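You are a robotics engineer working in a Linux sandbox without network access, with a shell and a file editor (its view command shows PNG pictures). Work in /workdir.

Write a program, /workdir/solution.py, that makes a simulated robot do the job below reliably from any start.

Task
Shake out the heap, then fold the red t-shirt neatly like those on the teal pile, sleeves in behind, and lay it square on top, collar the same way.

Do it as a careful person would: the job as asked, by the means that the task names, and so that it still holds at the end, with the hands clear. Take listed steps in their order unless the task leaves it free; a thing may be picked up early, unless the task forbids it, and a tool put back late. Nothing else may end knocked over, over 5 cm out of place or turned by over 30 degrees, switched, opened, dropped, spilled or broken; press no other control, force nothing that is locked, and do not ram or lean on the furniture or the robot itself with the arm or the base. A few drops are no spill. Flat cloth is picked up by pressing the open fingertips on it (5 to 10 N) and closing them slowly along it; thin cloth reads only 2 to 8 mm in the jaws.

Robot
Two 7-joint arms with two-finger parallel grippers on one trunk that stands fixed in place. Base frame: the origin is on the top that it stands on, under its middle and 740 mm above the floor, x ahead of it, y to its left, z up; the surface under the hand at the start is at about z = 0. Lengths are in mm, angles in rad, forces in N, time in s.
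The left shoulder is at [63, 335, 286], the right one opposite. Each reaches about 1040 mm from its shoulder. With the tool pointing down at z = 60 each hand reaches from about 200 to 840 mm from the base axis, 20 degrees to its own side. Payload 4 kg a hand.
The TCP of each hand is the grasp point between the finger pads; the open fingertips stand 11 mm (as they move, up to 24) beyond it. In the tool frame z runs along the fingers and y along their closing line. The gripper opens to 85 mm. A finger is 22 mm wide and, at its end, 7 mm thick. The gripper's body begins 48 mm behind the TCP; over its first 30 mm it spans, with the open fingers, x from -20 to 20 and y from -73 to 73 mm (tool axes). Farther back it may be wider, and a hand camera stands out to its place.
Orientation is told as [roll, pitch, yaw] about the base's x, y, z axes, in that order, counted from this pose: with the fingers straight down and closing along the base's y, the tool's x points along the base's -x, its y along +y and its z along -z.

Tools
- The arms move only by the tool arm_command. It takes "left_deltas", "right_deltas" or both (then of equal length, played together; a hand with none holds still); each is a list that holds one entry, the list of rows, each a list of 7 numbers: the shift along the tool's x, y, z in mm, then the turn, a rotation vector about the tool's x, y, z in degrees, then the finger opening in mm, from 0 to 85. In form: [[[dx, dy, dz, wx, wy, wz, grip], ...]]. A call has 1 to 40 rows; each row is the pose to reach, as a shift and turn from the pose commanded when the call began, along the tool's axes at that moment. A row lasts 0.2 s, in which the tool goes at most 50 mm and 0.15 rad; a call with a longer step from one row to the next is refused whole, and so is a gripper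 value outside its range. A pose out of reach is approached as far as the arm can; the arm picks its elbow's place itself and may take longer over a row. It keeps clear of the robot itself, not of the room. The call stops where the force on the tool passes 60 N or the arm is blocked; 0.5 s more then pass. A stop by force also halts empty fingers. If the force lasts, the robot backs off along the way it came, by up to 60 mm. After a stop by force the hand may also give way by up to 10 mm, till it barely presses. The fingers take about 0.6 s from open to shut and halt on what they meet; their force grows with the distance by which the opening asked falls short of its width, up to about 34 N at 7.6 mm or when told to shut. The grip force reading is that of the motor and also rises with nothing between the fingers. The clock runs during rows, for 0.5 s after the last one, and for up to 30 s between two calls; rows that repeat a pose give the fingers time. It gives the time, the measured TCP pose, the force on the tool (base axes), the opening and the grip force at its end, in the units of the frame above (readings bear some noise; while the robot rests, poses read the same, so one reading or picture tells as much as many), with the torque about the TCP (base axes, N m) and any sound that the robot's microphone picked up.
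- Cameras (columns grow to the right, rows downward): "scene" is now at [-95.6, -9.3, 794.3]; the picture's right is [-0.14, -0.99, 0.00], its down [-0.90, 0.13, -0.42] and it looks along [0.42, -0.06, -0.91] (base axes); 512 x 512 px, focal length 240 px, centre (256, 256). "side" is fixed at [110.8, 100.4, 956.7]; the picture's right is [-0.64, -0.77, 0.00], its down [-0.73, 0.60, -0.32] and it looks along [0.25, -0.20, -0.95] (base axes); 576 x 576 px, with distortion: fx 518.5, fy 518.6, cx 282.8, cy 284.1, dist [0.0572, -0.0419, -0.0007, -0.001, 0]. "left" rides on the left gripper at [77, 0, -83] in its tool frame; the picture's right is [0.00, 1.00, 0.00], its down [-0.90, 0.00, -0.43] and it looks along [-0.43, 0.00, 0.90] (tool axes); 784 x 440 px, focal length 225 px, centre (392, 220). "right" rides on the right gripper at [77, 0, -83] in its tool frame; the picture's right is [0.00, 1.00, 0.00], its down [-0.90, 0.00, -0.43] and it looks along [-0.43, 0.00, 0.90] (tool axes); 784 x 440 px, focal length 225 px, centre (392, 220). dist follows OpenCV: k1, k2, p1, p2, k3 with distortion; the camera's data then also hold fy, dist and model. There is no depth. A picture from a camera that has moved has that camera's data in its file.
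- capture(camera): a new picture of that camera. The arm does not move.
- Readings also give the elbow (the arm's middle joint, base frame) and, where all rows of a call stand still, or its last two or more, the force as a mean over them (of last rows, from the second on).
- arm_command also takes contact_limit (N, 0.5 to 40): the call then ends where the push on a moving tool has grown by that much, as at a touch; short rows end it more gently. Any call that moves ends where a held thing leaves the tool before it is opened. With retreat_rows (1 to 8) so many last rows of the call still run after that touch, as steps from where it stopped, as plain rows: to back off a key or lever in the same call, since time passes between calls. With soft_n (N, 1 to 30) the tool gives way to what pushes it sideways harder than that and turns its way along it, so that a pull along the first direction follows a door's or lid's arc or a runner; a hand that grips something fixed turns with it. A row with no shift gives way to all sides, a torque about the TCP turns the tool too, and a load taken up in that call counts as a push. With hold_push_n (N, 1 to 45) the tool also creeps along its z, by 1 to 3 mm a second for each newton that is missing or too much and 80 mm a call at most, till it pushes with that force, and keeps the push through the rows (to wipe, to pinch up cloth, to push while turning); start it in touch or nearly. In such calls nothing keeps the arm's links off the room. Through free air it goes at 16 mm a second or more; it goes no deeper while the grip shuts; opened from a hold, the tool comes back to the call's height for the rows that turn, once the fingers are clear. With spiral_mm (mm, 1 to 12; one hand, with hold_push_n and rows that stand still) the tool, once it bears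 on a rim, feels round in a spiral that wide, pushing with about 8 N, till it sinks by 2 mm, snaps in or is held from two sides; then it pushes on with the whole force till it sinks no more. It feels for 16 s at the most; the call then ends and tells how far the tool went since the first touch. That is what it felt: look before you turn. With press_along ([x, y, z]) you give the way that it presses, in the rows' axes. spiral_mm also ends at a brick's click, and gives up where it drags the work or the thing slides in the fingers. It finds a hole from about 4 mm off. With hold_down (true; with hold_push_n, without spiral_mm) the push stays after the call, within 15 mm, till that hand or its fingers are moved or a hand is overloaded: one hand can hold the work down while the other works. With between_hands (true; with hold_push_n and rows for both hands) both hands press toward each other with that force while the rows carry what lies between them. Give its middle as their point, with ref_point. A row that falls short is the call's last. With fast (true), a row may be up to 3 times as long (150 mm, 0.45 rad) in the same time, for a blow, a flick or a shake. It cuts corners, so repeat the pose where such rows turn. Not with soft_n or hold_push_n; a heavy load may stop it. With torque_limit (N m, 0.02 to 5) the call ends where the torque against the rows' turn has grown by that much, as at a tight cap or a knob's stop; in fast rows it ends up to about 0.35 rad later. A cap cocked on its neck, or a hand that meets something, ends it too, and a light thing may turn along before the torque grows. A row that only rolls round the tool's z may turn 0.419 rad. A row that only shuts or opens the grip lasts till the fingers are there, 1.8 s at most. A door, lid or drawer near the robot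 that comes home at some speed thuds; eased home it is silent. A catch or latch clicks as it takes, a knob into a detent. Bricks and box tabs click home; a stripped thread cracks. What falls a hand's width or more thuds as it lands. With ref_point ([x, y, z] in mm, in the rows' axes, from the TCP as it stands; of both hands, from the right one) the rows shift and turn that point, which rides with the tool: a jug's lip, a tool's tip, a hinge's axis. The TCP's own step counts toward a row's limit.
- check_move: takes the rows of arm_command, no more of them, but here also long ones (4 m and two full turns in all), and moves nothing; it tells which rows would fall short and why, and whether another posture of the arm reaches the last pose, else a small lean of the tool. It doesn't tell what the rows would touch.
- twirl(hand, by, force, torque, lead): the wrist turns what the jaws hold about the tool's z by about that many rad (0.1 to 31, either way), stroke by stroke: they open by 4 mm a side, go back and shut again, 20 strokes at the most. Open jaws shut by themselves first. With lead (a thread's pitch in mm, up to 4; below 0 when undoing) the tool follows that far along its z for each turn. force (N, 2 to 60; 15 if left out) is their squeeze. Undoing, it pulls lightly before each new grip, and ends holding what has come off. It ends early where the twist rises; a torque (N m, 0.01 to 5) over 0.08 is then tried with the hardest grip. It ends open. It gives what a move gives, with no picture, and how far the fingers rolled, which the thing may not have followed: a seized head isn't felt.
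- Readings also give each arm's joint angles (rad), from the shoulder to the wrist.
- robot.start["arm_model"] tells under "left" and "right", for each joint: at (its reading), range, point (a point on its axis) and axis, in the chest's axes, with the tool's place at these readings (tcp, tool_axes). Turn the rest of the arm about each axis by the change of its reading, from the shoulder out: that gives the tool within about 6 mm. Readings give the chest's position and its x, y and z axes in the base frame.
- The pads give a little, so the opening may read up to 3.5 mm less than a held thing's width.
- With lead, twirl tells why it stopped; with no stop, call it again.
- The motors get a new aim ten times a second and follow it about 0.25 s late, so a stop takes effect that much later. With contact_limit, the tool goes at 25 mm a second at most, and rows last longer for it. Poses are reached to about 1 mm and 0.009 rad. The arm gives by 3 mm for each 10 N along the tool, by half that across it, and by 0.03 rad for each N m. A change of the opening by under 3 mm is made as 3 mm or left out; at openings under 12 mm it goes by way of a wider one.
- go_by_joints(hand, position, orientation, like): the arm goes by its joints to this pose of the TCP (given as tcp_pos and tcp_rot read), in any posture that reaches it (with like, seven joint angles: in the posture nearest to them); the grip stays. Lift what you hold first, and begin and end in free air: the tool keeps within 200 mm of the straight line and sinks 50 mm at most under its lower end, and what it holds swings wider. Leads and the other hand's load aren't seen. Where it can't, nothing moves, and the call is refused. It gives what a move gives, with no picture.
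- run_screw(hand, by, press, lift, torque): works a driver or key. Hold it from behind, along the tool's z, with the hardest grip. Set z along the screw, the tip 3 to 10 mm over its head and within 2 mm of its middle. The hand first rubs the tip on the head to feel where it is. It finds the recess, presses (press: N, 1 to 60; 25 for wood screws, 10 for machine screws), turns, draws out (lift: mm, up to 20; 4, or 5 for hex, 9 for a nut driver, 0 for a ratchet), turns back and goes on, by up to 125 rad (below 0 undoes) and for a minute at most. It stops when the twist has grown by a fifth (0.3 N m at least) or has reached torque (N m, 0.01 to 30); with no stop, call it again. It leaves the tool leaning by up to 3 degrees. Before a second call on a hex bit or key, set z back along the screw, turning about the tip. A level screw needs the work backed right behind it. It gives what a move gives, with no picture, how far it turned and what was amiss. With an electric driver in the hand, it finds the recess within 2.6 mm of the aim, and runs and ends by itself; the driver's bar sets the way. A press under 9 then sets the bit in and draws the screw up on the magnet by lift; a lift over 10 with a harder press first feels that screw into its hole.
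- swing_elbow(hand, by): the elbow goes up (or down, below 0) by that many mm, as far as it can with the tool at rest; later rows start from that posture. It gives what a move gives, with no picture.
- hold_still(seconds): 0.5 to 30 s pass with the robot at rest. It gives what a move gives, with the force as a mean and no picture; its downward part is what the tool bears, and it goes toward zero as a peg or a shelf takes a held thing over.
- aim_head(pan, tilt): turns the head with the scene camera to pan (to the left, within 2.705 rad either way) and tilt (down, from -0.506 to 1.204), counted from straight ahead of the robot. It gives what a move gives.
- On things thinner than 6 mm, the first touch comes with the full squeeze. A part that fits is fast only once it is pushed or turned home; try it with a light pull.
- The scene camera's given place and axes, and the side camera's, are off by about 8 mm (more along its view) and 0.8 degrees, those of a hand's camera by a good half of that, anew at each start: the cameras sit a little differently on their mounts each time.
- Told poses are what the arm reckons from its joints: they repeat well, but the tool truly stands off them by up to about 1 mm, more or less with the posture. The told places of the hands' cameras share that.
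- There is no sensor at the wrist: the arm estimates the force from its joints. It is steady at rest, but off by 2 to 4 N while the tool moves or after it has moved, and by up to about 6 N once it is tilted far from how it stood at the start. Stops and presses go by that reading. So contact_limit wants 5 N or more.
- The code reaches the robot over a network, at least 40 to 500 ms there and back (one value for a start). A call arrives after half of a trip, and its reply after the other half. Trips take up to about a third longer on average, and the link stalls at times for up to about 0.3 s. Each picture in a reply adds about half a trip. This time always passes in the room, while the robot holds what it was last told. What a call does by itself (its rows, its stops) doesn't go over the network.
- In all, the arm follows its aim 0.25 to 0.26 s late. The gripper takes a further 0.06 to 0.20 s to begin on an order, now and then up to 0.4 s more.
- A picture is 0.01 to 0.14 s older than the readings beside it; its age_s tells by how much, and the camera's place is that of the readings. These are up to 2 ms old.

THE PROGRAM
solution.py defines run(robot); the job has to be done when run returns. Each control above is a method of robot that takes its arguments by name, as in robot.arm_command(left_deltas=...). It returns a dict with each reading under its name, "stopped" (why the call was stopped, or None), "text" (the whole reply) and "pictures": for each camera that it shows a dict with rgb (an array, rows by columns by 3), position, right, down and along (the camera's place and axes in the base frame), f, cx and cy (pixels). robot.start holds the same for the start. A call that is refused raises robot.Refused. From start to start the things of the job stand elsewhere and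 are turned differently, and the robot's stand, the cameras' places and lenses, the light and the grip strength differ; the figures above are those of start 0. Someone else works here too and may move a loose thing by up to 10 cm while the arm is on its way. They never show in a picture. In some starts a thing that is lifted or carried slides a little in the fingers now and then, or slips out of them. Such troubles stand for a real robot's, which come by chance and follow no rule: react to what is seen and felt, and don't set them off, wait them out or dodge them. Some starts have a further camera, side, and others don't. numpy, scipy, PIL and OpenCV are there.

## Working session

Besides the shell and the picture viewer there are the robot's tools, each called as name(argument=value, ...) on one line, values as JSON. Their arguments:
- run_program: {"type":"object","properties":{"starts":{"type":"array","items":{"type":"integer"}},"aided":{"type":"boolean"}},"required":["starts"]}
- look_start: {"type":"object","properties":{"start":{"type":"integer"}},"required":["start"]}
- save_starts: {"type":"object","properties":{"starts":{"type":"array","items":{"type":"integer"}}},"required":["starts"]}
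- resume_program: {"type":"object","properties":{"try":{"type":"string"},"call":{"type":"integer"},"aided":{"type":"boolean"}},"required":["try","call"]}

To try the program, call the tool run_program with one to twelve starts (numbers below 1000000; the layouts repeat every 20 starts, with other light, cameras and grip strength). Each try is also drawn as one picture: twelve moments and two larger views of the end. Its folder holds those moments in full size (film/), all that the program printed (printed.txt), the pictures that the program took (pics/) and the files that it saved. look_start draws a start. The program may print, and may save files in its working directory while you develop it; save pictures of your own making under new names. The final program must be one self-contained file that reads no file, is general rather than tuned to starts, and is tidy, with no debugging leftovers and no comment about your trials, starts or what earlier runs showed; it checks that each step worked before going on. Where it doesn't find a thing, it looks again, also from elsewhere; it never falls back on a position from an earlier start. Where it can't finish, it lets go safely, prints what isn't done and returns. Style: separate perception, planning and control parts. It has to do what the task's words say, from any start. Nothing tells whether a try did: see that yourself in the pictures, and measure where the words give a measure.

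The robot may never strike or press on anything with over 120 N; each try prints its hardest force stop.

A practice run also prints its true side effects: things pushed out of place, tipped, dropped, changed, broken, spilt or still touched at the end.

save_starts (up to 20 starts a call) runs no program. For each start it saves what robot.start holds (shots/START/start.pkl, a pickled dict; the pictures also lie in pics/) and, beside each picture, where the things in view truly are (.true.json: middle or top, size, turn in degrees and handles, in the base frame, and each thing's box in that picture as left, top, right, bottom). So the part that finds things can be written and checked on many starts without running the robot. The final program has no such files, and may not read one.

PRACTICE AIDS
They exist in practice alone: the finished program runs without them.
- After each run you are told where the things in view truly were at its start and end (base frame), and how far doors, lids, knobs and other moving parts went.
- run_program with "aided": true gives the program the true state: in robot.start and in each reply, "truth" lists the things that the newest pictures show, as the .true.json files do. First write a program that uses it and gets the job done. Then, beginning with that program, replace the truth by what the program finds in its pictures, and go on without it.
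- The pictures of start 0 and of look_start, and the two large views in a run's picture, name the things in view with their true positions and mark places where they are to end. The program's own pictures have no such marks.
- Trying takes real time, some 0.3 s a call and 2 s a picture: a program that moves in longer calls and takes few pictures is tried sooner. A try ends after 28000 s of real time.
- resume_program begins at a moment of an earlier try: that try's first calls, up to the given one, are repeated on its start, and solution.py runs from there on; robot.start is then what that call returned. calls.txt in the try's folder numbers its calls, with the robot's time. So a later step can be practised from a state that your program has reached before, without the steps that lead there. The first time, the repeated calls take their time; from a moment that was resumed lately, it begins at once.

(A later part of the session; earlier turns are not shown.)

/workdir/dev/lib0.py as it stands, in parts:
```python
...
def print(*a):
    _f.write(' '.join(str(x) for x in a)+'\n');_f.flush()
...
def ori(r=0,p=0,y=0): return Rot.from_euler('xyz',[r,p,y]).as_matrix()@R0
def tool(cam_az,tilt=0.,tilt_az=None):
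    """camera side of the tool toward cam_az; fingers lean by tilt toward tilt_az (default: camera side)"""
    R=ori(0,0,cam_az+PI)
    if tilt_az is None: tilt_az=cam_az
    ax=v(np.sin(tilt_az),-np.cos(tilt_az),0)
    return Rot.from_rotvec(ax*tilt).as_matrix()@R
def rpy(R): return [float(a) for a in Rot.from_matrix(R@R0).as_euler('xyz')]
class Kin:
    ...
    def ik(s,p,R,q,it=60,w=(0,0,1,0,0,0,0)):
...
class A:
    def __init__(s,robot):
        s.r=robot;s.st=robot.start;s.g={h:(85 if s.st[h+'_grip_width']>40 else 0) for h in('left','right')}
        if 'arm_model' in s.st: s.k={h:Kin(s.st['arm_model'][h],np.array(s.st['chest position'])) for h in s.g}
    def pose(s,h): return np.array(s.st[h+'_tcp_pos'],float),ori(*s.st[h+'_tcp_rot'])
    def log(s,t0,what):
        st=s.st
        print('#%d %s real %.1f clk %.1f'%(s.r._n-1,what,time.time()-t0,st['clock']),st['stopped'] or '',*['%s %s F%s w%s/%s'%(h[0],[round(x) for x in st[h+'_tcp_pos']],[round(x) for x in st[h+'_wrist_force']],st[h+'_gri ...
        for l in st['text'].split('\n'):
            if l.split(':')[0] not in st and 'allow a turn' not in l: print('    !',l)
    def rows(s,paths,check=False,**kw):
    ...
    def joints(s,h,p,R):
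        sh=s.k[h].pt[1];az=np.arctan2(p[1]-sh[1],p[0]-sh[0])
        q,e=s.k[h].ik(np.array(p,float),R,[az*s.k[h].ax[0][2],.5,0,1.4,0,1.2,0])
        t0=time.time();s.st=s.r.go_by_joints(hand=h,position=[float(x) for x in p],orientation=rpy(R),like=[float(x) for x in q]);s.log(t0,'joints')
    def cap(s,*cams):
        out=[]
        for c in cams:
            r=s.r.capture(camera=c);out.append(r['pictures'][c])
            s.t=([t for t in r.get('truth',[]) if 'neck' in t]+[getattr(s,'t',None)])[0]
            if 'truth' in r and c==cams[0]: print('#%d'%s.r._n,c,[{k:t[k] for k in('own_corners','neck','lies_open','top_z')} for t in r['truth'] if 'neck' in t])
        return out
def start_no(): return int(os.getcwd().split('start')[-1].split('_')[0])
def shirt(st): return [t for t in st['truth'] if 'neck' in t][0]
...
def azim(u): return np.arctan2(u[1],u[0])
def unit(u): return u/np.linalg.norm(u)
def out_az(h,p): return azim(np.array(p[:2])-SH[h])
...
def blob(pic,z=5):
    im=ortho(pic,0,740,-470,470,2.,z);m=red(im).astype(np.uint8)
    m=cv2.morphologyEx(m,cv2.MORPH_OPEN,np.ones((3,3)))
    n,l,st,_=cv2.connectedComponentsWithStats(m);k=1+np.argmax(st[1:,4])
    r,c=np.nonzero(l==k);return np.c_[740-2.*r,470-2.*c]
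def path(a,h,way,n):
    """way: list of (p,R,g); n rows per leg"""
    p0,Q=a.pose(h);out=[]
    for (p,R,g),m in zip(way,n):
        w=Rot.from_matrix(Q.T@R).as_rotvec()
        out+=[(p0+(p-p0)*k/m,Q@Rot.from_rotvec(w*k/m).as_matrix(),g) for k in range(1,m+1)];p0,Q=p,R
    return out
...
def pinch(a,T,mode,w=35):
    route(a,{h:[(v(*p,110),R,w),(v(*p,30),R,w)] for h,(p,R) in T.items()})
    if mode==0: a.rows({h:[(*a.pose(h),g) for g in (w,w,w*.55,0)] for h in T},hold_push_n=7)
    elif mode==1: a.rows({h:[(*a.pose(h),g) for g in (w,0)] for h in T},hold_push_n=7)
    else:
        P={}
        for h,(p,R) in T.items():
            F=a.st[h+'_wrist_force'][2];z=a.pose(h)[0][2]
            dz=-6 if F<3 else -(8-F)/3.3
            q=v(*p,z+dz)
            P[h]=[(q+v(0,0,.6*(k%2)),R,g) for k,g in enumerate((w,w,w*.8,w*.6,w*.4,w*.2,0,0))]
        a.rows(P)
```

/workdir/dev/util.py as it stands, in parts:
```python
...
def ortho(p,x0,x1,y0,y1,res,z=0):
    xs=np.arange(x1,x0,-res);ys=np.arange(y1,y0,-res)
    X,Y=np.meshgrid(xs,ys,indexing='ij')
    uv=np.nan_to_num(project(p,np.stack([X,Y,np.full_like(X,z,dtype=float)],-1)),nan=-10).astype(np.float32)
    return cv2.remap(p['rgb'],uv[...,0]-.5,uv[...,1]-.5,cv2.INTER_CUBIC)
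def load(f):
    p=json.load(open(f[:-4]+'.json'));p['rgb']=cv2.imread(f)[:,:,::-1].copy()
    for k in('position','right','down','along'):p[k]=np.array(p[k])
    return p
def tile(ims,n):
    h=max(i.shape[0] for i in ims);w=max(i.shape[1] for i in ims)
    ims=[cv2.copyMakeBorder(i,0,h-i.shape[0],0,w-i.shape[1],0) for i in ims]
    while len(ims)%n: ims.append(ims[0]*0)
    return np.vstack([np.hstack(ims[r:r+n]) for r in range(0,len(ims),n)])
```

View /workdir/tmp/o.jpg

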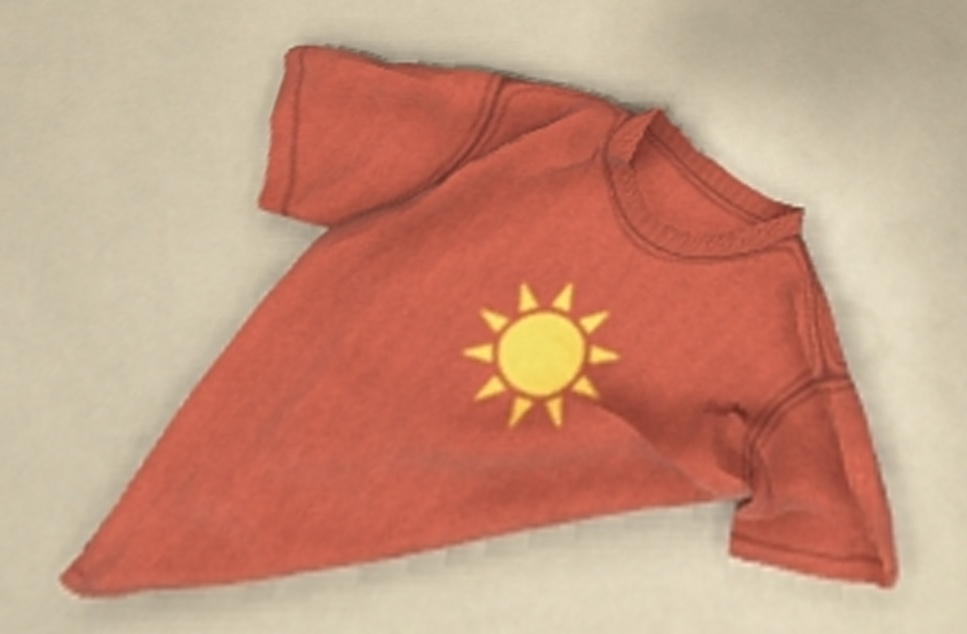

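```bash
cd /workdir; cat > dev/fit0.py <<'EOF'
import numpy as np,cv2
from util import ortho
from scipy.optimize import minimize
from scipy.ndimage import map_coordinates
HALF=np.array([(0,14),(30,10),(53,0),(62,14),(140,45),(245,115),(195,195),(165,170),(167,440),(0,442)],float)
OUT=np.vstack([HALF,HALF[-2:0:-1]*[-1,1]])
X1,Y1=740,470
def red(rgb):
    f=rgb.astype(np.float32)+1;R,G,B=f[...,0],f[...,1],f[...,2]
    return ((R>1.6*G)&(R>1.6*B)&(G<1.45*B)&(R>40))|((R>1.9*B)&(G>1.7*B)&(G>.7*R))
def mask(pic,z=4,res=2.):
    im=ortho(pic,0,X1,-Y1,Y1,res,z);m=red(im).astype(np.uint8)
    m=cv2.morphologyEx(m,cv2.MORPH_OPEN,np.ones((2,2)));m=cv2.morphologyEx(m,cv2.MORPH_CLOSE,np.ones((3,3)))
    c=max(cv2.findContours(m,cv2.RETR_EXTERNAL,cv2.CHAIN_APPROX_NONE)[0],key=cv2.contourArea)
    m=np.zeros_like(m);cv2.drawContours(m,[c],0,1,-1);return im,m
def place(pose,P):
    x,y,t=pose;d=np.array([np.cos(t),np.sin(t)]);a=np.array([-d[1],d[0]])
    P=np.asarray(P,float);return np.array([x,y])+P[...,:1]*a+P[...,1:]*d
def px(P,res=2.): return np.stack([(Y1-P[...,1])/res,(X1-P[...,0])/res],-1)
def dense(P,step=6):
    o=[]
    for a,b in zip(P[:-1],P[1:]):
        n=max(1,int(np.linalg.norm(b-a)/step));o+=[a+(b-a)*k/n for k in range(n)]
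    return np.array(o+[P[-1]])
def fit(m,kind='upper'):
    sd=(cv2.distanceTransform(1-m,cv2.DIST_L2,5)-cv2.distanceTransform(m,cv2.DIST_L2,5))*2
    H=HALF[:6] if kind=='upper' else HALF
    E=dense(np.vstack([H[:0:-1]*[-1,1],H]))
    W=np.where(np.abs(E[:,0])<145,1.,.35) if kind=='upper' else np.ones(len(E))
    I=np.array([(a,d) for a in(-100,-50,0,50,100) for d in (70,120,170)],float)
    def look(P): u=px(P);return map_coordinates(sd,[u[...,1],u[...,0]],order=1,mode='nearest')
    def cost(p): return (W*np.minimum(np.abs(look(place(p,E))),25)).sum()/W.sum()+np.clip(look(place(p,I))+5,0,25).mean()
    c=max(cv2.findContours(m,cv2.RETR_EXTERNAL,cv2.CHAIN_APPROX_NONE)[0],key=len)[::5,0]
    C=np.c_[X1-2.*c[:,1],Y1-2.*c[:,0]];cand=[]
    for t in np.arange(0,2*np.pi,.12):
        e=place((0,0,t),E-[0,14]);i=place((0,0,t),I-[0,14])
        s=(W*np.minimum(np.abs(look(C[:,None]+e)),25)).sum(1)/W.sum()+np.clip(look(C[:,None]+i)+5,0,25).mean(1)
        k=s.argmin();cand.append((s[k],*(C[k]-14*np.array([np.cos(t),np.sin(t)])),t))
    cand.sort();out=[]
    for s,x,y,t in cand[:10]:
        r=minimize(lambda q:cost((q[0],q[1],q[2]/200)),(x,y,t*200),method='Nelder-Mead',options=dict(initial_simplex=np.array([x,y,t*200])+np.vstack([np.zeros(3),np.eye(3)*8]),xatol=.3,fatol=.02))
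        out.append((r.fun,r.x[0],r.x[1],r.x[2]/200))
    out.sort();b=out[0]
    other=[o[0] for o in out if np.hypot(o[1]-b[1],o[2]-b[2])>40]
    return np.array(b[1:]),b[0],(other+[99])[0],look
EOF
python3 -c "
import sys;sys.path.insert(0,'dev')
from util import *
from fit0 import *
ims=[]
for n in (0,3,4,5,6,7,10,12,14,15,16,17):
    im,m=mask(load(sorted(glob.glob(f'runs/006_start{n}/pics/*_right.png'))[1]))
    p,s,o,_=fit(m);im=im[:,:,::-1].copy()
    cv2.polylines(im,[px(place(p,OUT)).round().astype(np.int32)],True,(255,0,0))
    im=im[40:340,70:420].copy();cv2.putText(im,'%d %.1f %.1f'%(n,s,o),(5,20),0,.6,(255,0,0),2);ims.append(im)
cv2.imwrite('tmp/o.jpg',tile(ims,4))
"
```

```text
(no output)
```

View /workdir/tmp/o.jpg

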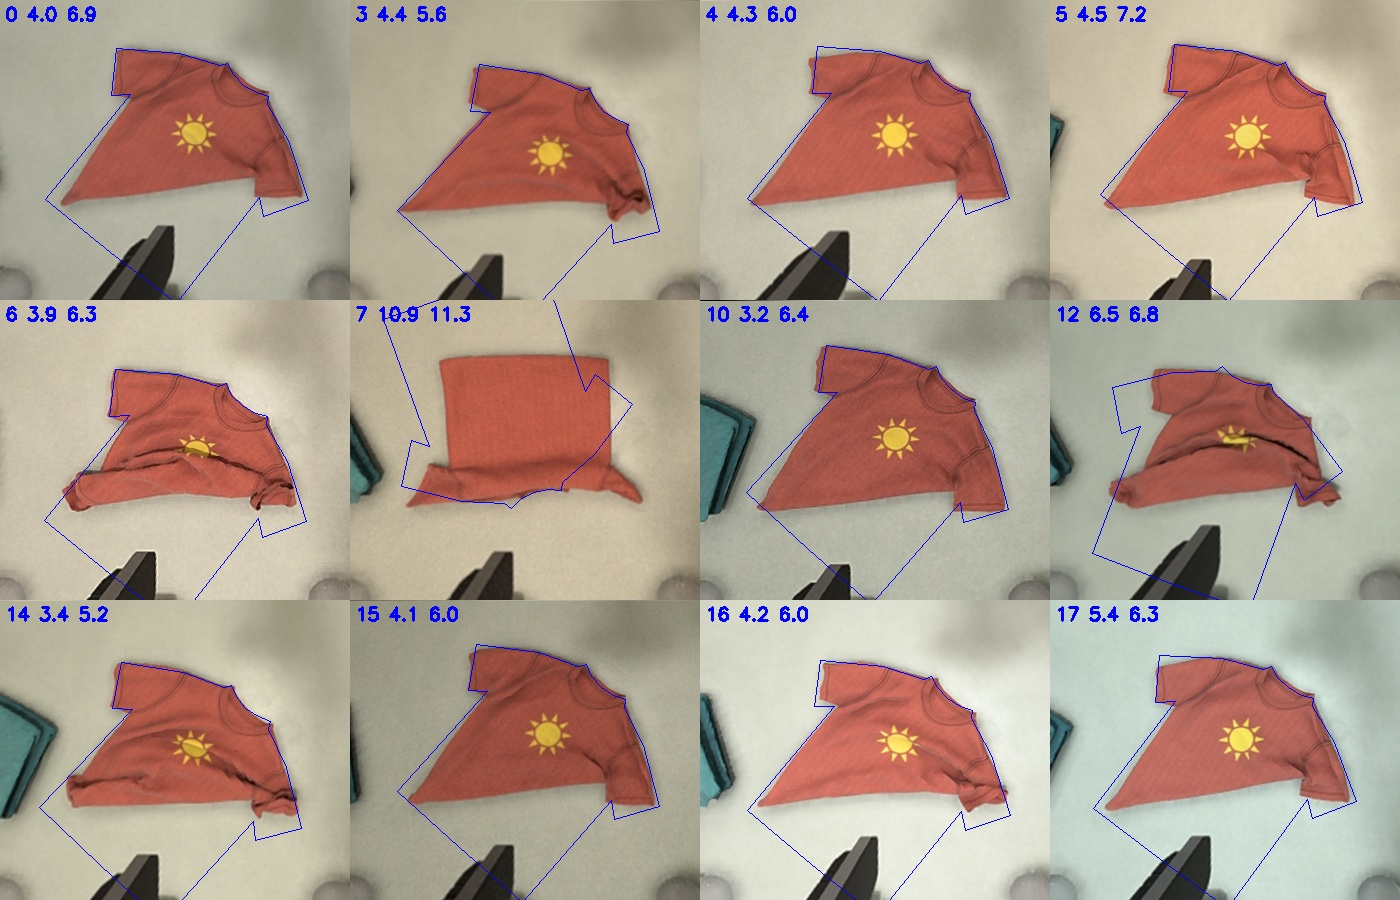

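```bash
cd /workdir; cat > solution.py <<'EOF'
import sys; sys.path.insert(0,'/workdir/dev')
from lib0 import *
import pickle
def run(robot):
    a=A(robot);rng=np.random.default_rng(start_no())
    a.joints('left',v(400,250,200),tool(-.2))
    a.joints('right',v(400,-250,200),tool(.2))
    out=[]
    for i in range(150):
        c=v(rng.uniform(120,600),rng.uniform(-400,400));th=rng.uniform(-1.7,1.7);d=rng.uniform(40,200)
        if i%3==0: c=v(rng.uniform(0,250),rng.uniform(-200,200))
        z=rng.choice([25,25,150,400]);P={}
        for h,s in(('left',1),('right',-1)):
            p=c+s*d*v(-np.sin(th),np.cos(th))
            R=tool(out_az(h,p)+rng.uniform(-1.6,1.6),rng.choice([0,0,.4]),out_az(h,p))
            P[h]=path(a,h,[(v(*p,z),R,35)],[30])
        if i%3==0: P.pop(rng.choice(['left','right']))
        arg={}
        for h,pa in P.items():
            p0,Q=a.pose(h)
            arg[h+'_deltas']=[[[*map(float,Q.T@(p-p0)),*map(float,np.degrees(Rot.from_matrix(Q.T@R).as_rotvec())),float(g)] for p,R,g in pa]]
        t0=time.time();r=robot.check_move(**arg)
        out.append((P,r['text'],time.time()-t0))
    pickle.dump((out,{k:x for k,x in a.st.items() if k!='pictures'}),open('probe.pkl','wb'))
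EOF
```

```text
(no output)
```

run_program(starts=[0,3,4,5])

```text
start 0: the program ran to its end; ended at 35 s after 152 calls; force stops 0; side effects: none; picture: runs/007_start0/film.png
truly, at the start (base frame, mm): small red t-shirt middle [196.0, -40.0, 33.0], its own corners (two of the hem, then the upper outer ends) [[121.0, -44.0, 2.0], [182.0, -39.0, 2.0], [236.0, -142.0, 1.0], [141.0, 30.0, 1.0]], the middle of its top edge [279.0, -53.0, 9.0], 19% lying open
truly, at the end (base frame, mm): small red t-shirt middle [196.0, -40.0, 33.0], its own corners (two of the hem, then the upper outer ends) [[121.0, -44.0, 2.0], [182.0, -39.0, 2.0], [236.0, -142.0, 1.0], [141.0, 30.0, 1.0]], the middle of its top edge [279.0, -53.0, 9.0], 19% lying open; folded teal t-shirt middle [342.0, 458.0, 31.0], turned 103.0 degrees; folded teal t-shirt middle [343.0, 448.0, 10.0], turned 101.0 degrees

start 3: the program ran to its end; ended at 54 s after 152 calls; force stops 0; side effects: none; picture: runs/007_start3/film.png
truly, at the start (base frame, mm): small red t-shirt middle [184.0, -60.0, 33.0], its own corners (two of the hem, then the upper outer ends) [[259.0, -56.0, 2.0], [198.0, -61.0, 2.0], [144.0, 42.0, 1.0], [239.0, -130.0, 1.0]], the middle of its top edge [101.0, -47.0, 9.0], 20% lying open
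truly, at the end (base frame, mm): small red t-shirt middle [184.0, -60.0, 33.0], its own corners (two of the hem, then the upper outer ends) [[259.0, -56.0, 2.0], [198.0, -61.0, 2.0], [144.0, 42.0, 1.0], [239.0, -130.0, 1.0]], the middle of its top edge [101.0, -47.0, 9.0], 20% lying open; folded teal t-shirt middle [334.0, 429.0, 31.0], turned 110.0 degrees; folded teal t-shirt middle [337.0, 424.0, 10.0], turned 108.0 degrees

start 4: the program ran to its end; ended at 79 s after 152 calls; force stops 0; side effects: none; picture: runs/007_start4/film.png
truly, at the start (base frame, mm): small red t-shirt middle [196.0, -40.0, 33.0], its own corners (two of the hem, then the upper outer ends) [[121.0, -44.0, 2.0], [182.0, -39.0, 2.0], [236.0, -142.0, 1.0], [141.0, 30.0, 1.0]], the middle of its top edge [279.0, -53.0, 9.0], 19% lying open; folded teal t-shirt middle [335.0, 443.0, 31.0], turned 99.0 degrees; folded teal t-shirt middle [335.0, 435.0, 10.0], turned 96.0 degrees
truly, at the end (base frame, mm): small red t-shirt middle [196.0, -40.0, 33.0], its own corners (two of the hem, then the upper outer ends) [[121.0, -44.0, 2.0], [182.0, -39.0, 2.0], [236.0, -142.0, 1.0], [141.0, 30.0, 1.0]], the middle of its top edge [279.0, -53.0, 9.0], 19% lying open; folded teal t-shirt middle [335.0, 443.0, 31.0], turned 99.0 degrees; folded teal t-shirt middle [335.0, 435.0, 10.0], turned 96.0 degrees

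start 5: the program ran to its end; ended at 23 s after 152 calls; force stops 0; side effects: none; picture: runs/007_start5/film.png
truly, at the start (base frame, mm): small red t-shirt middle [196.0, -40.0, 33.0], its own corners (two of the hem, then the upper outer ends) [[121.0, -44.0, 2.0], [182.0, -39.0, 2.0], [236.0, -142.0, 1.0], [141.0, 30.0, 1.0]], the middle of its top edge [279.0, -53.0, 9.0], 19% lying open; folded teal t-shirt middle [343.0, 419.0, 31.0], turned 72.0 degrees; folded teal t-shirt middle [344.0, 414.0, 10.0], turned 69.0 degrees
truly, at the end (base frame, mm): small red t-shirt middle [196.0, -40.0, 33.0], its own corners (two of the hem, then the upper outer ends) [[121.0, -44.0, 2.0], [182.0, -39.0, 2.0], [236.0, -142.0, 1.0], [141.0, 30.0, 1.0]], the middle of its top edge [279.0, -53.0, 9.0], 19% lying open; folded teal t-shirt middle [343.0, 419.0, 31.0], turned 72.0 degrees; folded teal t-shirt middle [344.0, 414.0, 10.0], turned 69.0 degrees
```

```bash
cd /workdir; python3 -c "
import pickle,re,collections,numpy as np
o,st=pickle.load(open('runs/007_start0/probe.pkl','rb'))
print(np.mean([x[2] for x in o]))
for P,t,_ in o[:14]: print({h:p[-1][0].round() for h,p in P.items()},t[:600])
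c=collections.Counter()
for n in (0,3,4,5):
    for P,t,_ in pickle.load(open(f'runs/007_start{n}/probe.pkl','rb'))[0]:
        for m in set(re.findall(r'row \d+: ([^;]*);',t)): c[m]+=1
print(c)
"
```

```text
0.5231601619720458
{'left': array([246., 166., 150.])} every row is in reach
{'left': array([ 469., -382.,  400.]), 'right': array([ 554., -414.,  400.])} left hand would fall short: row 27, 28, 29, 30 (row 27: joint 4 at its end (1 is at the shoulder); short by 24.0 mm and 0.07 rad; no clear posture reaches the last pose from here)
{'left': array([324., -64., 150.]), 'right': array([204., -60., 150.])} every row is in reach
{'left': array([ 13.,  66., 150.])} left hand would fall short: row 30 (row 30: the arm would meet the robot's body; short by 13.0 mm and 0.087 rad; no clear posture reaches the last pose from here; it does with the tool turned by [-0.262, -0.052, 0.0] rad about the base axes)
{'left': array([ 85.,  35., 150.]), 'right': array([453., -58., 150.])} every row is in reach
{'left': array([208., -68., 150.]), 'right': array([ 356., -105.,  150.])} every row is in reach
{'right': array([ 131., -154.,  400.])} every row is in reach
{'left': array([ 445., -217.,  400.]), 'right': array([ 183., -265.,  400.])} left hand would fall short: row 27, 28, 29, 30 (row 27: joint 6 at its end (1 is at the shoulder); short by 16.0 mm and 0.0 rad; no clear posture reaches the last pose from here)
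{'left': array([ 215., -145.,  400.]), 'right': array([ 375., -486.,  400.])} every row is in reach
{'right': array([306., 125.,  25.])} every row is in reach
{'left': array([414., 175.,  25.]), 'right': array([531., 163.,  25.])} every row is in reach
{'left': array([471., 386.,  25.]), 'right': array([598., 384.,  25.])} right hand would fall short: row 29, 30 (row 29: joint 4 at its end (1 is at the shoulder); short by 25.0 mm and 0.052 rad; no clear posture reaches the last pose from here; it does with the tool turned by [0.471, -0.209, 0.052] rad about the base axes)
{'left': array([-94., 113., 150.])} every row is in reach
{'left': array([ 386., -346.,   25.]), 'right': array([ 444., -409.,   25.])} every row is in reach
Counter({'joint 4 at its end (1 is at the shoulder)': 172, "the arm would meet the robot's body": 29, 'the arm would meet the other arm': 25, 'joint 6 at its end (1 is at the shoulder)': 24, 'joint 4, 6 at its end (1 is at the shoulder)': 2, 'the arm is stretched': 2, 'joint 6, 7 at its end (1 is at the shoulder)': 1, 'joint 4, 7 at its end (1 is at the shoulder)': 1})
```

```bash
cd /workdir; cat > dev/arm0.py <<'EOF'
import numpy as np
SHO={'left':np.array([62.,332,286]),'right':np.array([62.,-332,286])}
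UP,FO,HA=421.,314.,309.5
def posture(h,p,R):
    S=SHO[h];z=R[...,:,2];W=p-HA*z;d=W-S;D=np.linalg.norm(d,axis=-1);Dc=np.clip(D,120,UP+FO-1)
    r=np.linalg.norm(d[...,:2],axis=-1);el=np.arctan2(d[...,2],r)+np.arccos((UP**2+Dc**2-FO**2)/(2*UP*Dc))
    o=d[...,:2]/r[...,None]
    E=S+UP*np.concatenate([o*np.cos(el)[...,None],np.sin(el)[...,None]],-1)
    f=(W-E);f/=np.linalg.norm(f,axis=-1,keepdims=True)
    return E,W,D,np.arccos(np.clip((f*z).sum(-1),-1,1))
def balls(h,p,R):
    E,W,D,b=posture(h,p,R);S=np.broadcast_to(SHO[h],E.shape)
    C=[S*[1,1,.3],S*[1,1,.65]]+[S+(E-S)*k for k in np.linspace(0,1,7)]+[E+(W-E)*k for k in np.linspace(.2,1,5)]
    r=[50]*9+[45]*5
    for q,rr in (((0,0,-250),45),((0,0,-190),45),((0,0,-130),42),((0,35,-75),30),((0,-35,-75),30),((0,0,-10),20),((77,0,-90),25),((55,0,-175),40)):
        C.append(p+R@np.array(q,float));r.append(rr)
    return np.stack(C,-2),np.array(r,float)
EOF
python3 -c "
import sys;sys.path.insert(0,'dev')
from arm0 import *
import pickle,re
ok=[];bad=[];body=[];okb=[];j4=[];j6=[];okD=[];ok6=[]
for n in (0,3,4,5):
    for P,t,_ in pickle.load(open(f'runs/007_start{n}/probe.pkl','rb'))[0]:
        ms=re.findall(r'(left|right) hand would fall short: [^(]*\(row (\d+): ([^;]*);',t)
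        first=min([int(m[1]) for m in ms]+[31])
        B={h:balls(h,np.array([x[0] for x in p]),np.array([x[1] for x in p])) for h,p in P.items()}
        Po={h:posture(h,np.array([x[0] for x in p]),np.array([x[1] for x in p])) for h,p in P.items()}
        if len(B)==2:
            cl=(np.linalg.norm(B['left'][0][:,:,None]-B['right'][0][:,None],axis=-1)-B['left'][1][:,None]-B['right'][1]).min((1,2))
            if first>1: ok.append(cl[:first-1].min())
        for h in B:
            if first>1:
                okD+=[Po[h][2][:first-1].min(),Po[h][2][:first-1].max()];ok6.append(Po[h][3][:first-1].max())
        for h,r,why in ms:
            r=int(r)-1
            if r+1!=first: continue
            if 'other' in why and len(B)==2: bad.append(cl[r])
            if 'body' in why:
                C,rr=B[h];d=np.linalg.norm(C[r][:,:2],axis=1)-rr;k=d.argmin();body.append((P[h][r][0].round(),C[r][k].round(),round(d[k])))
            if 'joint 4 ' in why: j4.append(Po[h][2][r])
            if 'joint 6' in why: j6.append(Po[h][3][r])
print(np.sort(ok)[:30].round());print(np.sort(bad).round());print(np.sort(j4).round()[::6]);print(np.sort(j6).round(2),np.sort(ok6)[-5:],np.sort(okD)[[0,1,2,-3,-2,-1]])
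for b in body:print(*b)
"
```

```text
[-70. -51. -51. -49. -45. -44. -44. -41. -41. -39. -38. -37. -34. -33.
 -32. -32. -30. -29. -29. -29. -26. -24. -22. -21. -21. -18. -18. -17.
 -16. -16.]
[-55. -45. -33. -33. -31. -29. -27. -21. -21. -12.  -9.  -8.  -7.   2.]
[220. 223. 225. 226. 227. 227. 228. 229. 230. 230. 231. 231. 232. 232.
 233. 233. 233. 234. 234. 235. 235. 236. 237. 740. 743. 744. 749. 752.
 756.]
[1.54 2.03 2.04 2.04 2.04 2.04 2.06 2.06 2.06 2.07 2.07 2.07 2.08 2.1
 2.1  2.1  2.1  2.1  2.11 2.11 2.11 2.11 2.12 2.12 2.12] [2.08794864 2.10306007 2.17301181 2.23189132 2.26875267] [228.04922362 228.39689445 229.125867   739.32783035 739.56932735
 740.7362902 ]
[ 13.  66. 150.] [ 21.  32. 225.] 8
[ 36. -11. 162.] [ -5.  26. 337.] -14
[ 51. -41.  66.] [ 18.   4. 241.] -21
[ 192. -263.   31.] [125.  46. 480.] 83
[49. 66. 72.] [ 36.  34. 147.] 19
[ 120. -240.   43.] [ 95.   4. 548.] 45
[ 24. -73. 155.] [ -4. -53. 230.] 23
[35. -2. 66.] [ 35.  -2. 375.] -10
[ 73. -54.  48.] [ 38. -52. 123.] 34
[ 55. -22.  66.] [ 36.   7. 141.] 7
[ -5.  58. 160.] [  1.   4. 335.] -36
[91. 44. 43.] [ 56.  40. 118.] 39
[ 10.  20. 360.] [ 10.  20. 669.] -22
[81. 27. 25.] [ 61. -24. 200.] 26
[143. 223.  48.] [108. -15. 560.] 59
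[ 53. -78.  66.] [ 54.  -8. 479.] 10
[ 89. -22.  54.] [ 56. -34. 129.] 36
[ 24. -34. 160.] [ 29.  11. 512.] -14
[ 22.  46. 152.] [ 23.  11. 227.] -4
[ 82. -38.  25.] [ 72.  16. 200.] 34
[  8. -27. 387.] [  8. -26. 696.] -17
[ 86. -43.  42.] [ 54. -29. 117.] 31
[44. 97. 66.] [ -9.  40. 156.] 16
```

```bash
cd /workdir; cat > dev/lib1.py <<'EOF'
import numpy as np, time, os, cv2, itertools
from scipy.spatial.transform import Rotation
from arm0 import *
from lib0 import Kin,print,start_no,shirt,ori,rpy,v,PI,azim,unit
import fit0
HANDS=('left','right');TIP=24.
def wrap(a): return (a+PI)%(2*PI)-PI
def heading(a): return np.stack([np.cos(a),np.sin(a)],-1)
# stance: x,y,z of the fingertips, yaw of camera side, lean x, lean y
def tool_pose(s):
    s=np.asarray(s,float);f=s.reshape(-1,6);z=np.zeros(len(f))
    R=(Rotation.from_rotvec(np.c_[f[:,5],-f[:,4],z])*Rotation.from_rotvec(np.c_[z,z,f[:,3]])).as_matrix()@np.diag([1.,-1,-1])
    R=R.reshape(s.shape[:-1]+(3,3));return s[...,:3]-TIP*R[...,:,2],R
def outward(h,s): return np.arctan2(s[...,1]-SHO[h][1],s[...,0]-SHO[h][0])
def reach_margin(h,s):
    p,R=tool_pose(s);E,W,D,b=posture(h,p,R)
    return np.minimum(np.minimum(D-240,730-D),(2.03-b)*250)
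def autolean(h,s):
    s=np.array(s,float);L=np.array([0,.1,-.1,.2,-.2,.3,-.3,.4,-.4,.5,.6,.7,.8,.9,1,1.1,1.2,1.3])
    c=np.repeat(s[:,None],len(L),1);c[...,4:]+=heading(outward(h,s))[:,None]*L[:,None]
    want=np.clip(s[:,2:3]/3+8,0,45)
    k=np.minimum(reach_margin(h,c),want).argmax(1);return c[np.arange(len(s)),k]
def densify(W,step=45.):
    n=np.ones(len(next(iter(W.values())))-1,int)
    for w in W.values():
        p,R=tool_pose(w);d=np.diff(w,axis=0)
        n=np.maximum(n,np.ceil(np.maximum(np.maximum(np.linalg.norm(np.diff(p,axis=0),axis=1),np.linalg.norm(d[:,:3],axis=1))/step,np.linalg.norm(d[:,3:],axis=1)/(.135*step/45))).astype(int))
    t=np.concatenate([i+np.arange(1,m+1)/m for i,m in enumerate(n)])
    return {h:np.stack([np.interp(t,np.arange(len(w)),w[:,j]) for j in range(6)],1) for h,w in W.items()}
def clearance(W):
    B={h:balls(h,*tool_pose(w)) for h,w in W.items()};m=[]
    for h,(C,r) in B.items():
        m+=[reach_margin(h,W[h]).min()+20,(np.linalg.norm(C[...,:2],axis=-1)-r-40).min(),((2.95-np.abs(W[h][:,3]-outward(h,W[h])))*100).min()]
    if len(B)==2: m.append((np.linalg.norm(B['left'][0][:,:,None]-B['right'][0][:,None],axis=-1)-B['left'][1][:,None]-B['right'][1]).min()+20)
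    return min(m)
def assign(tracks,hands=None):
    best=None
    for hs in ([hands] if hands else itertools.permutations(HANDS,len(tracks))):
        opts=[]
        for h,t in zip(hs,tracks):
            t=np.array([list(x)+[0]*(6-len(x)) for x in t],float);l=autolean(h,t);l[0]=t[0]
            rel=l[:,3]-outward(h,l);mid=(rel.max()+rel.min())/2;k=np.round(mid/PI)
            opts.append([l-v(0,0,0,PI*j,0,0) for j in(k-1,k,k+1)])
        for ws in itertools.product(*opts):
            W=dict(zip(hs,ws));D=densify(W,80);c=clearance({h:np.vstack([W[h][:1],D[h]]) for h in W})
            c2=min(c,60)-3*sum(np.abs(w[:,3]-outward(h,w)).max() for h,w in W.items())
            if best is None or c2>best[0]: best=(c2,c,W)
    return best[2],best[1]
class Hands:
    def __init__(s,robot):
        s.r=robot;s.st=robot.start;s.grip={h:85. for h in HANDS};s.at={};s.cmd={}
        s.k={h:Kin(s.st['arm_model'][h],np.array(s.st['chest position'])) for h in HANDS}
    def log(s,t0,what):
        st=s.st
        print('#%d %s real %.1f clk %.1f'%(s.r._n-1,what,time.time()-t0,st['clock']),st['stopped'] or '',*['%s %s F%s w%s/%s'%(h[0],[round(x) for x in st[h+'_tcp_pos']],[round(x) for x in st[h+'_wrist_force']],st[h+'_grip_width'],st[h+'_grasp_force']) for h in HANDS])
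        for l in st['text'].split('\n'):
            if not l.startswith(('left_','right_','clock','chest','head')) and 'allow a turn' not in l: print('    !',l)
    def home(s,h,stance):
        p,R=tool_pose(stance);az=outward(h,np.array(stance))
        q,e=s.k[h].ik(p,R,[az*s.k[h].ax[0][2],.5,0,1.4,0,1.2,0])
        t0=time.time();s.st=s.r.go_by_joints(hand=h,position=p.tolist(),orientation=rpy(R),like=q.tolist());s.log(t0,'joints')
        s.at[h]=np.array(stance,float);s.cmd[h]=(p,R)
    def rows(s,P,grip=None,what='',**kw):
        n=len(next(iter(P.values())))
        G={h:np.broadcast_to(s.grip[h] if grip is None else grip,n).astype(float) for h in P}
        for i in range(0,n,40):
            a={}
            for h,w in P.items():
                p,R=tool_pose(w[i:i+40]);p0,Q=s.cmd[h]
                a[h+'_deltas']=[np.c_[(p-p0)@Q,np.degrees(Rotation.from_matrix(Q.T@R).as_rotvec()),G[h][i:i+40]].tolist()]
            t0=time.time();s.st=s.r.arm_command(**a,**kw);s.log(t0,what+' rows %d'%len(p))
            for h,w in P.items():
                s.at[h]=w[i:i+40][-1].copy();s.cmd[h]=tool_pose(s.at[h]);s.grip[h]=G[h][i:i+40][-1]
                p=np.array(s.st[h+'_tcp_pos']);R=ori(*s.st[h+'_tcp_rot'])
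                if s.st['stopped'] or Rotation.from_matrix(R.T@s.cmd[h][1]).magnitude()>.04 or np.linalg.norm(p-s.cmd[h][0])>15:
                    print('   OFF',h,(p-s.cmd[h][0]).round());s.cmd[h]=(p,R);s.at[h][:3]=p+TIP*R[:,2];raise RuntimeError('off')
                elif 'hold_push_n' in kw:
                    p[2]-=2;s.cmd[h]=(p,s.cmd[h][1]);s.at[h][:3]=p+TIP*R[:,2]
    def follow(s,W,step=45.,**kw):
        s.rows(densify({h:np.vstack([s.at[h],w]) for h,w in W.items()},step),**kw)
    def travel(s,T,then=None,**kw):
        W={}
        for h,t in T.items():
            a=s.at[h];t=np.array(t,float);k=np.linspace(0,1,6)[1:,None];w=a+(t-a)*k
            az=outward(h,a)+(outward(h,t)-outward(h,a))*k[:,0];r0,r1=(np.linalg.norm(x[:2]-SHO[h][:2]) for x in(a,t))
            w[:,:2]=SHO[h][:2]+heading(az)*(r0+(r1-r0)*k)
            up=a.copy();up[2]=max(a[2],min(t[2],130));w[:-1,2]=np.maximum(w[:-1,2],up[2])
            W[h]=np.vstack([up,autolean(h,w[:-1]),t]+([then[h]] if then else []))
        print('   travel clearance %.0f'%clearance(densify(W)))
        s.follow(W,**kw)
    def pinch(s,T,w=35):
        s.travel({h:t+v(0,0,110-t[2],0,0,0) for h,t in T.items()},{h:t+v(0,0,7,0,0,0) for h,t in T.items()},grip=w,what='approach')
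        s.rows({h:np.array([s.at[h]]*2) for h in T},grip=[w,0],hold_push_n=7,what='pinch')
    def release(s,hs,w=35):
        s.rows({h:np.array([s.at[h]]+[s.at[h]+v(0,0,k,0,0,0) for k in(10,45,90)]) for h in hs},grip=w,what='release')
    def do(s,tracks,w=35,hands=None,step=45.,what=''):
        W,c=assign(tracks,hands);print('GESTURE',what,list(W),'clearance %.0f'%c)
        s.pinch({h:x[0] for h,x in W.items()},w)
        s.follow({h:x[1:] for h,x in W.items()},step,what=what);return W
    def cap(s,*cams):
        out=[]
        for c in cams:
            r=s.r.capture(camera=c);out.append(r['pictures'][c])
            for t in r.get('truth',[]):
                if 'neck' in t: s.t=t
                elif t['centre'][2]>25: s.pile=t
            if 'truth' in r and c==cams[0]: print('#%d'%(s.r._n-1),c,{k:s.t[k] for k in('own_corners','neck','lies_open','top_z','corners')})
        return out
EOF
cat > solution.py <<'EOF'
import sys; sys.path.insert(0,'/workdir/dev')
from lib1 import *
from lib0 import blob
from fit0 import place
def look(a,tag,x=480,y=-60):
    a.travel({'left':v(400,420,300,0,0,0),'right':v(x,y,350,0,0,0)},grip=85,what='look')
    pic,=a.cap('right');im,m=fit0.mask(pic);cv2.imwrite(tag+'.png',fit0.ortho(pic,100,740,-400,620,1.,4)[:,:,::-1]);return m
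def run(robot):
    try: main(robot)
    except Exception:
        import traceback;print(traceback.format_exc())
def main(robot):
    a=Hands(robot);k=[0,3,4,5,6,7,10,12,14,15,16,17].index(start_no())
    cross=k<8;sv=k%3;Z=k<4;shv=k%2
    print('variant cross',cross,'side',sv,'Z',Z,'shoulder',shv)
    t=shirt(robot.start)
    robot.aim_head(pan=0,tilt=0.95)
    a.home('left',v(420,400,300,0,0,0));a.home('right',v(350,-100,280,1,0,0))
    c=np.array(t['centre'][:2])
    p=np.array(t['own_corners'][2][:2]);u=unit(c-p);p=p+u*18;y=azim(u)
    a.do([[(*p,0,y),(p[0]+60,p[1],200,y),(420,190,510,y),(420,150,450,y),(420,-40,190,y),(420,-270,30,y)]],hands=['right'],what='draw')
    pic,=a.cap('scene');B=blob(pic)
    d=np.linalg.norm(B-v(420,-270),axis=1);p=B[d>d.max()-6].mean(0)
    u=unit(B[np.linalg.norm(B-p,axis=1)<40].mean(0)-p);p=p+u*16;L=np.linalg.norm(p-v(420,-270))/2
    yl=wrap(azim(u)*2)/2
    a.pinch({'left':v(*p,0,yl,0,0)});yr=a.at['right'][3]
    W={h:autolean(h,[(x,s*L-30,z,y,0,0) for x,z in((420,330),(540,320),(540,250),(400,80),(260,10))]) for h,s,y in(('left',1,yl),('right',-1,yr))}
    a.follow(W,what='diag');a.release(HANDS)
    m=look(a,'s1');pose,s,o,_=fit0.fit(m);print('fit',pose,s,o)
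    # shoulders
    th=pose[2];goal=PI/2 if cross else 0.;end=v(450,-270) if cross else v(200,-25)
    th0=wrap(th);dth=wrap(goal+PI-th0)
    tr=[]
    for sg in(1,-1):
        p=place(pose,(sg*115,54));y=th0+(PI/2 if shv else 0)
        def at(d,z): return (*place((*end,goal),(-sg*118,54+d)),z,y+dth)
        mid=place((*(.5*pose[:2]+.5*place((*end,goal),(0,250))),th0+dth/2),(sg*118,0))
        tr.append([(*p,0,y),(*p,150,y),(*mid,420,y+dth/2),at(430,420),at(390,370),at(210,170),at(60,30),at(0,8)])
    a.do(tr,what='spread');a.release(HANDS)
    m=look(a,'s2');pose,s,o,_=fit0.fit(m,'full');print('fit',pose,s,o)
    F=95
    for n,sg in enumerate((1,-1)):
        tr=[]
        for a0,d,ze in((149,418,6),(205,135,8+5*n)):
            r=a0-F;y=pose[2]+(0 if sv!=2 else PI/2);ac=heading(pose[2]+PI/2)*sg
            tr.append([(*place(pose,(sg*(F+r*np.cos(f)),d)),(.75*r*np.sin(f)+ze*f/PI+8*np.sin(f)),y,*(ac*(.7*f/PI if sv==1 else 0))) for f in np.linspace(0,PI,8)])
        a.do(tr,step=35,what='side');a.release(HANDS)
        look(a,'s%d'%(3+n))
    pile=a.pile;pc=np.array(pile['centre'][:2]);pa=np.radians(pile['yaw']+90);pu=heading(pa)
    y=pose[2]+PI/2
    if Z:
        dth=wrap(pa-pose[2]);tr=[]
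        for sg in(1,-1):
            p=place(pose,(sg*68,50));out=-sg*heading(pa+PI/2)*.12
            def at(s,z): return (*(pc+pu*s+sg*68*heading(pa+PI/2)),z+42,y+dth,*out)
            mid=place((*place(pose,(0,330)),pose[2]+dth/2),(sg*68,0))
            tr.append([(*p,0,y),(*place(pose,(sg*68,120)),150,y),(*mid,450,y+dth/2),at(135,420),at(105,380),at(-20,265),at(-125,175),at(-60,150),at(20,80),at(60,20)])
        a.do(tr,w=40,what='Z');a.release(HANDS,40)
    else:
        tr=[]
        for sg in(1,-1):
            r=172
            tr.append([(*place(pose,(sg*68,222-r*np.cos(f))),.8*r*np.sin(f)+18*f/PI,y) for f in np.linspace(0,PI,10)])
        a.do(tr,w=40,what='half');a.release(HANDS,40)
        m=look(a,'s5');r,c=np.nonzero(m);B=np.c_[740-2.*r,470-2.*c];u=heading(pose[2]);s=B@u;w=B@heading(pose[2]+PI/2)
        p=u*(np.percentile(s,.5)+22)+heading(pose[2]+PI/2)*np.median(w)
        dth=wrap(pa-pose[2])
        def at(s,z): return (*(pc+pu*s),z+42,y+dth)
        tr=[[(*p,0,y),(*(p+u*40),120,y),(*(p+u*100),290,y+dth/3),at(140,235),at(105,190),at(0,80),at(-60,30),at(-88,15)]]
        a.do(tr,w=55,hands=['left'],what='carry');a.release(['left'],55)
    a.travel({'right':v(400,-300,300,0,0,0)},grip=85)
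    a.travel({'left':v(pc[0]+90,pc[1],230,0,0,0)},grip=85)
    pic,=a.cap('left');cv2.imwrite('s6.png',fit0.ortho(pic,100,740,-400,620,1.,55)[:,:,::-1])
EOF
```

```text
(no output)
```

```bash
cd /workdir; cat > dev/mock0.py <<'EOF'
import sys,os,pickle,glob,numpy as np
sys.path.insert(0,'/workdir/dev');sys.path.insert(0,'/workdir')
n=sys.argv[1];os.makedirs(f'/workdir/tmp/m_start{n}',exist_ok=True);os.chdir(f'/workdir/tmp/m_start{n}')
from util import *
from lib0 import ori,rpy,Rot
import json,fit0
class M:
    Refused=Exception
    def __init__(s):
        s.start=pickle.load(open(f'/workdir/shots/{n}/start.pkl','rb'));s.st=dict(s.start);s._n=1
        s.start['truth']=json.load(open('/workdir/shots/4/pics/000_scene.true.json'))['things'];s.k=0
    def aim_head(s,**k): return s.st
    def go_by_joints(s,hand,position,orientation,like):
        s.st[hand+'_tcp_pos']=position;s.st[hand+'_tcp_rot']=orientation;return s.st
    def arm_command(s,**k):
        for h in('left','right'):
            if h+'_deltas' in k:
                r=np.array(k[h+'_deltas'][0]);d=np.diff(np.vstack([np.zeros(7),r]),axis=0);Rr=Rot.from_rotvec(np.radians(np.vstack([np.zeros(3),r[:,3:6]])))
                f=3 if k.get('fast') else 1
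                assert np.linalg.norm(d[:,:3],axis=1).max()<=50*f and (Rr[:-1].inv()*Rr[1:]).magnitude().max()<=.15*f,(d,)
                Q=ori(*s.st[h+'_tcp_rot']);s.st[h+'_tcp_pos']=(s.st[h+'_tcp_pos']+Q@r[-1,:3]).tolist();s.st[h+'_tcp_rot']=rpy(Q@Rr[-1].as_matrix())
        return s.st
    def capture(s,camera):
        p=load(sorted(glob.glob(f'/workdir/runs/006_start5/pics/*_{camera}.png'))[1])
        if camera=='right':
            s.k+=1
            if s.k>1:
                im=np.full((370,470,3),200,np.uint8);cv2.fillPoly(im,[fit0.px(fit0.place((450,-320,np.pi/2) if int(n)<14 else (150,-25,0),fit0.OUT)).astype(np.int32)],(200,70,60))
                p=dict(rgb=im,position=np.array([370,0,1004.]),right=np.array([0,-1.,0]),down=np.array([-1.,0,0]),along=np.array([0,0,-1.]),f=500,cx=235,cy=185)
        return {'pictures':{camera:p},'truth':s.start['truth']}
import solution
solution.run(M())
EOF
for n in 0 3 7 14; do python3 dev/mock0.py $n; grep -v "^#" tmp/m_start$n/log.txt | tr '\n' ';' | sed 's/   travel clearance/t/g'; echo; done
```

```text
variant cross True side 0 Z True shoulder 0;GESTURE draw ['right'] clearance 50;t 52;t 129;t 91;fit [ 501.71394168 -180.05407984    2.44383411] 4.529395325360835 7.169319854929364;GESTURE spread ['right', 'left'] clearance 27;t 91;t 41;fit [ 447.2571281  -322.84802096    1.56939463] 1.132699911508689 14.288239691231865;GESTURE side ['left', 'right'] clearance 16;t 17;t 112;GESTURE side ['left', 'right'] clearance 107;t 70;t 112;GESTURE Z ['right', 'left'] clearance -7;t -22;t 70;t 135;
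variant cross True side 1 Z True shoulder 1;GESTURE draw ['right'] clearance 50;t 52;t 129;t 91;fit [ 501.71394168 -180.05407984    2.44383411] 4.529395325360835 7.169319854929364;GESTURE spread ['right', 'left'] clearance 39;t 39;t 41;fit [ 447.2571281  -322.84802096    1.56939463] 1.132699911508689 14.288239691231865;GESTURE side ['left', 'right'] clearance 16;t 17;t 86;GESTURE side ['left', 'right'] clearance 47;t 70;t 97;GESTURE Z ['right', 'left'] clearance -7;t -22;t 70;t 135;
variant cross True side 2 Z False shoulder 1;GESTURE draw ['right'] clearance 50;t 52;t 129;t 91;fit [ 501.71394168 -180.05407984    2.44383411] 4.529395325360835 7.169319854929364;GESTURE spread ['right', 'left'] clearance 39;t 39;t 41;fit [ 447.2571281  -322.84802096    1.56939463] 1.132699911508689 14.288239691231865;GESTURE side ['left', 'right'] clearance 16;t 17;t 112;GESTURE side ['left', 'right'] clearance 140;t 70;t 112;GESTURE half ['left', 'right'] clearance 17;t -7;t 9;GESTURE carry ['left'] clearance 20;t 5;t 125;t 167;
variant cross False side 2 Z False shoulder 0;GESTURE draw ['right'] clearance 50;t 52;t 129;t 91;fit [ 501.71394168 -180.05407984    2.44383411] 4.529395325360835 7.169319854929364;GESTURE spread ['right', 'left'] clearance 55;t 91;t 112;fit [147.24337483 -26.87880718   6.28060544] 1.1485978461875974 14.284172347282809;GESTURE side ['left', 'right'] clearance 56;t 30;t 112;GESTURE side ['right', 'left'] clearance 37;t 19;t 95;GESTURE half ['left', 'right'] clearance 25;t 25;t 96;GESTURE carry ['left'] clearance 14;t 14;t 125;t 130;
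```

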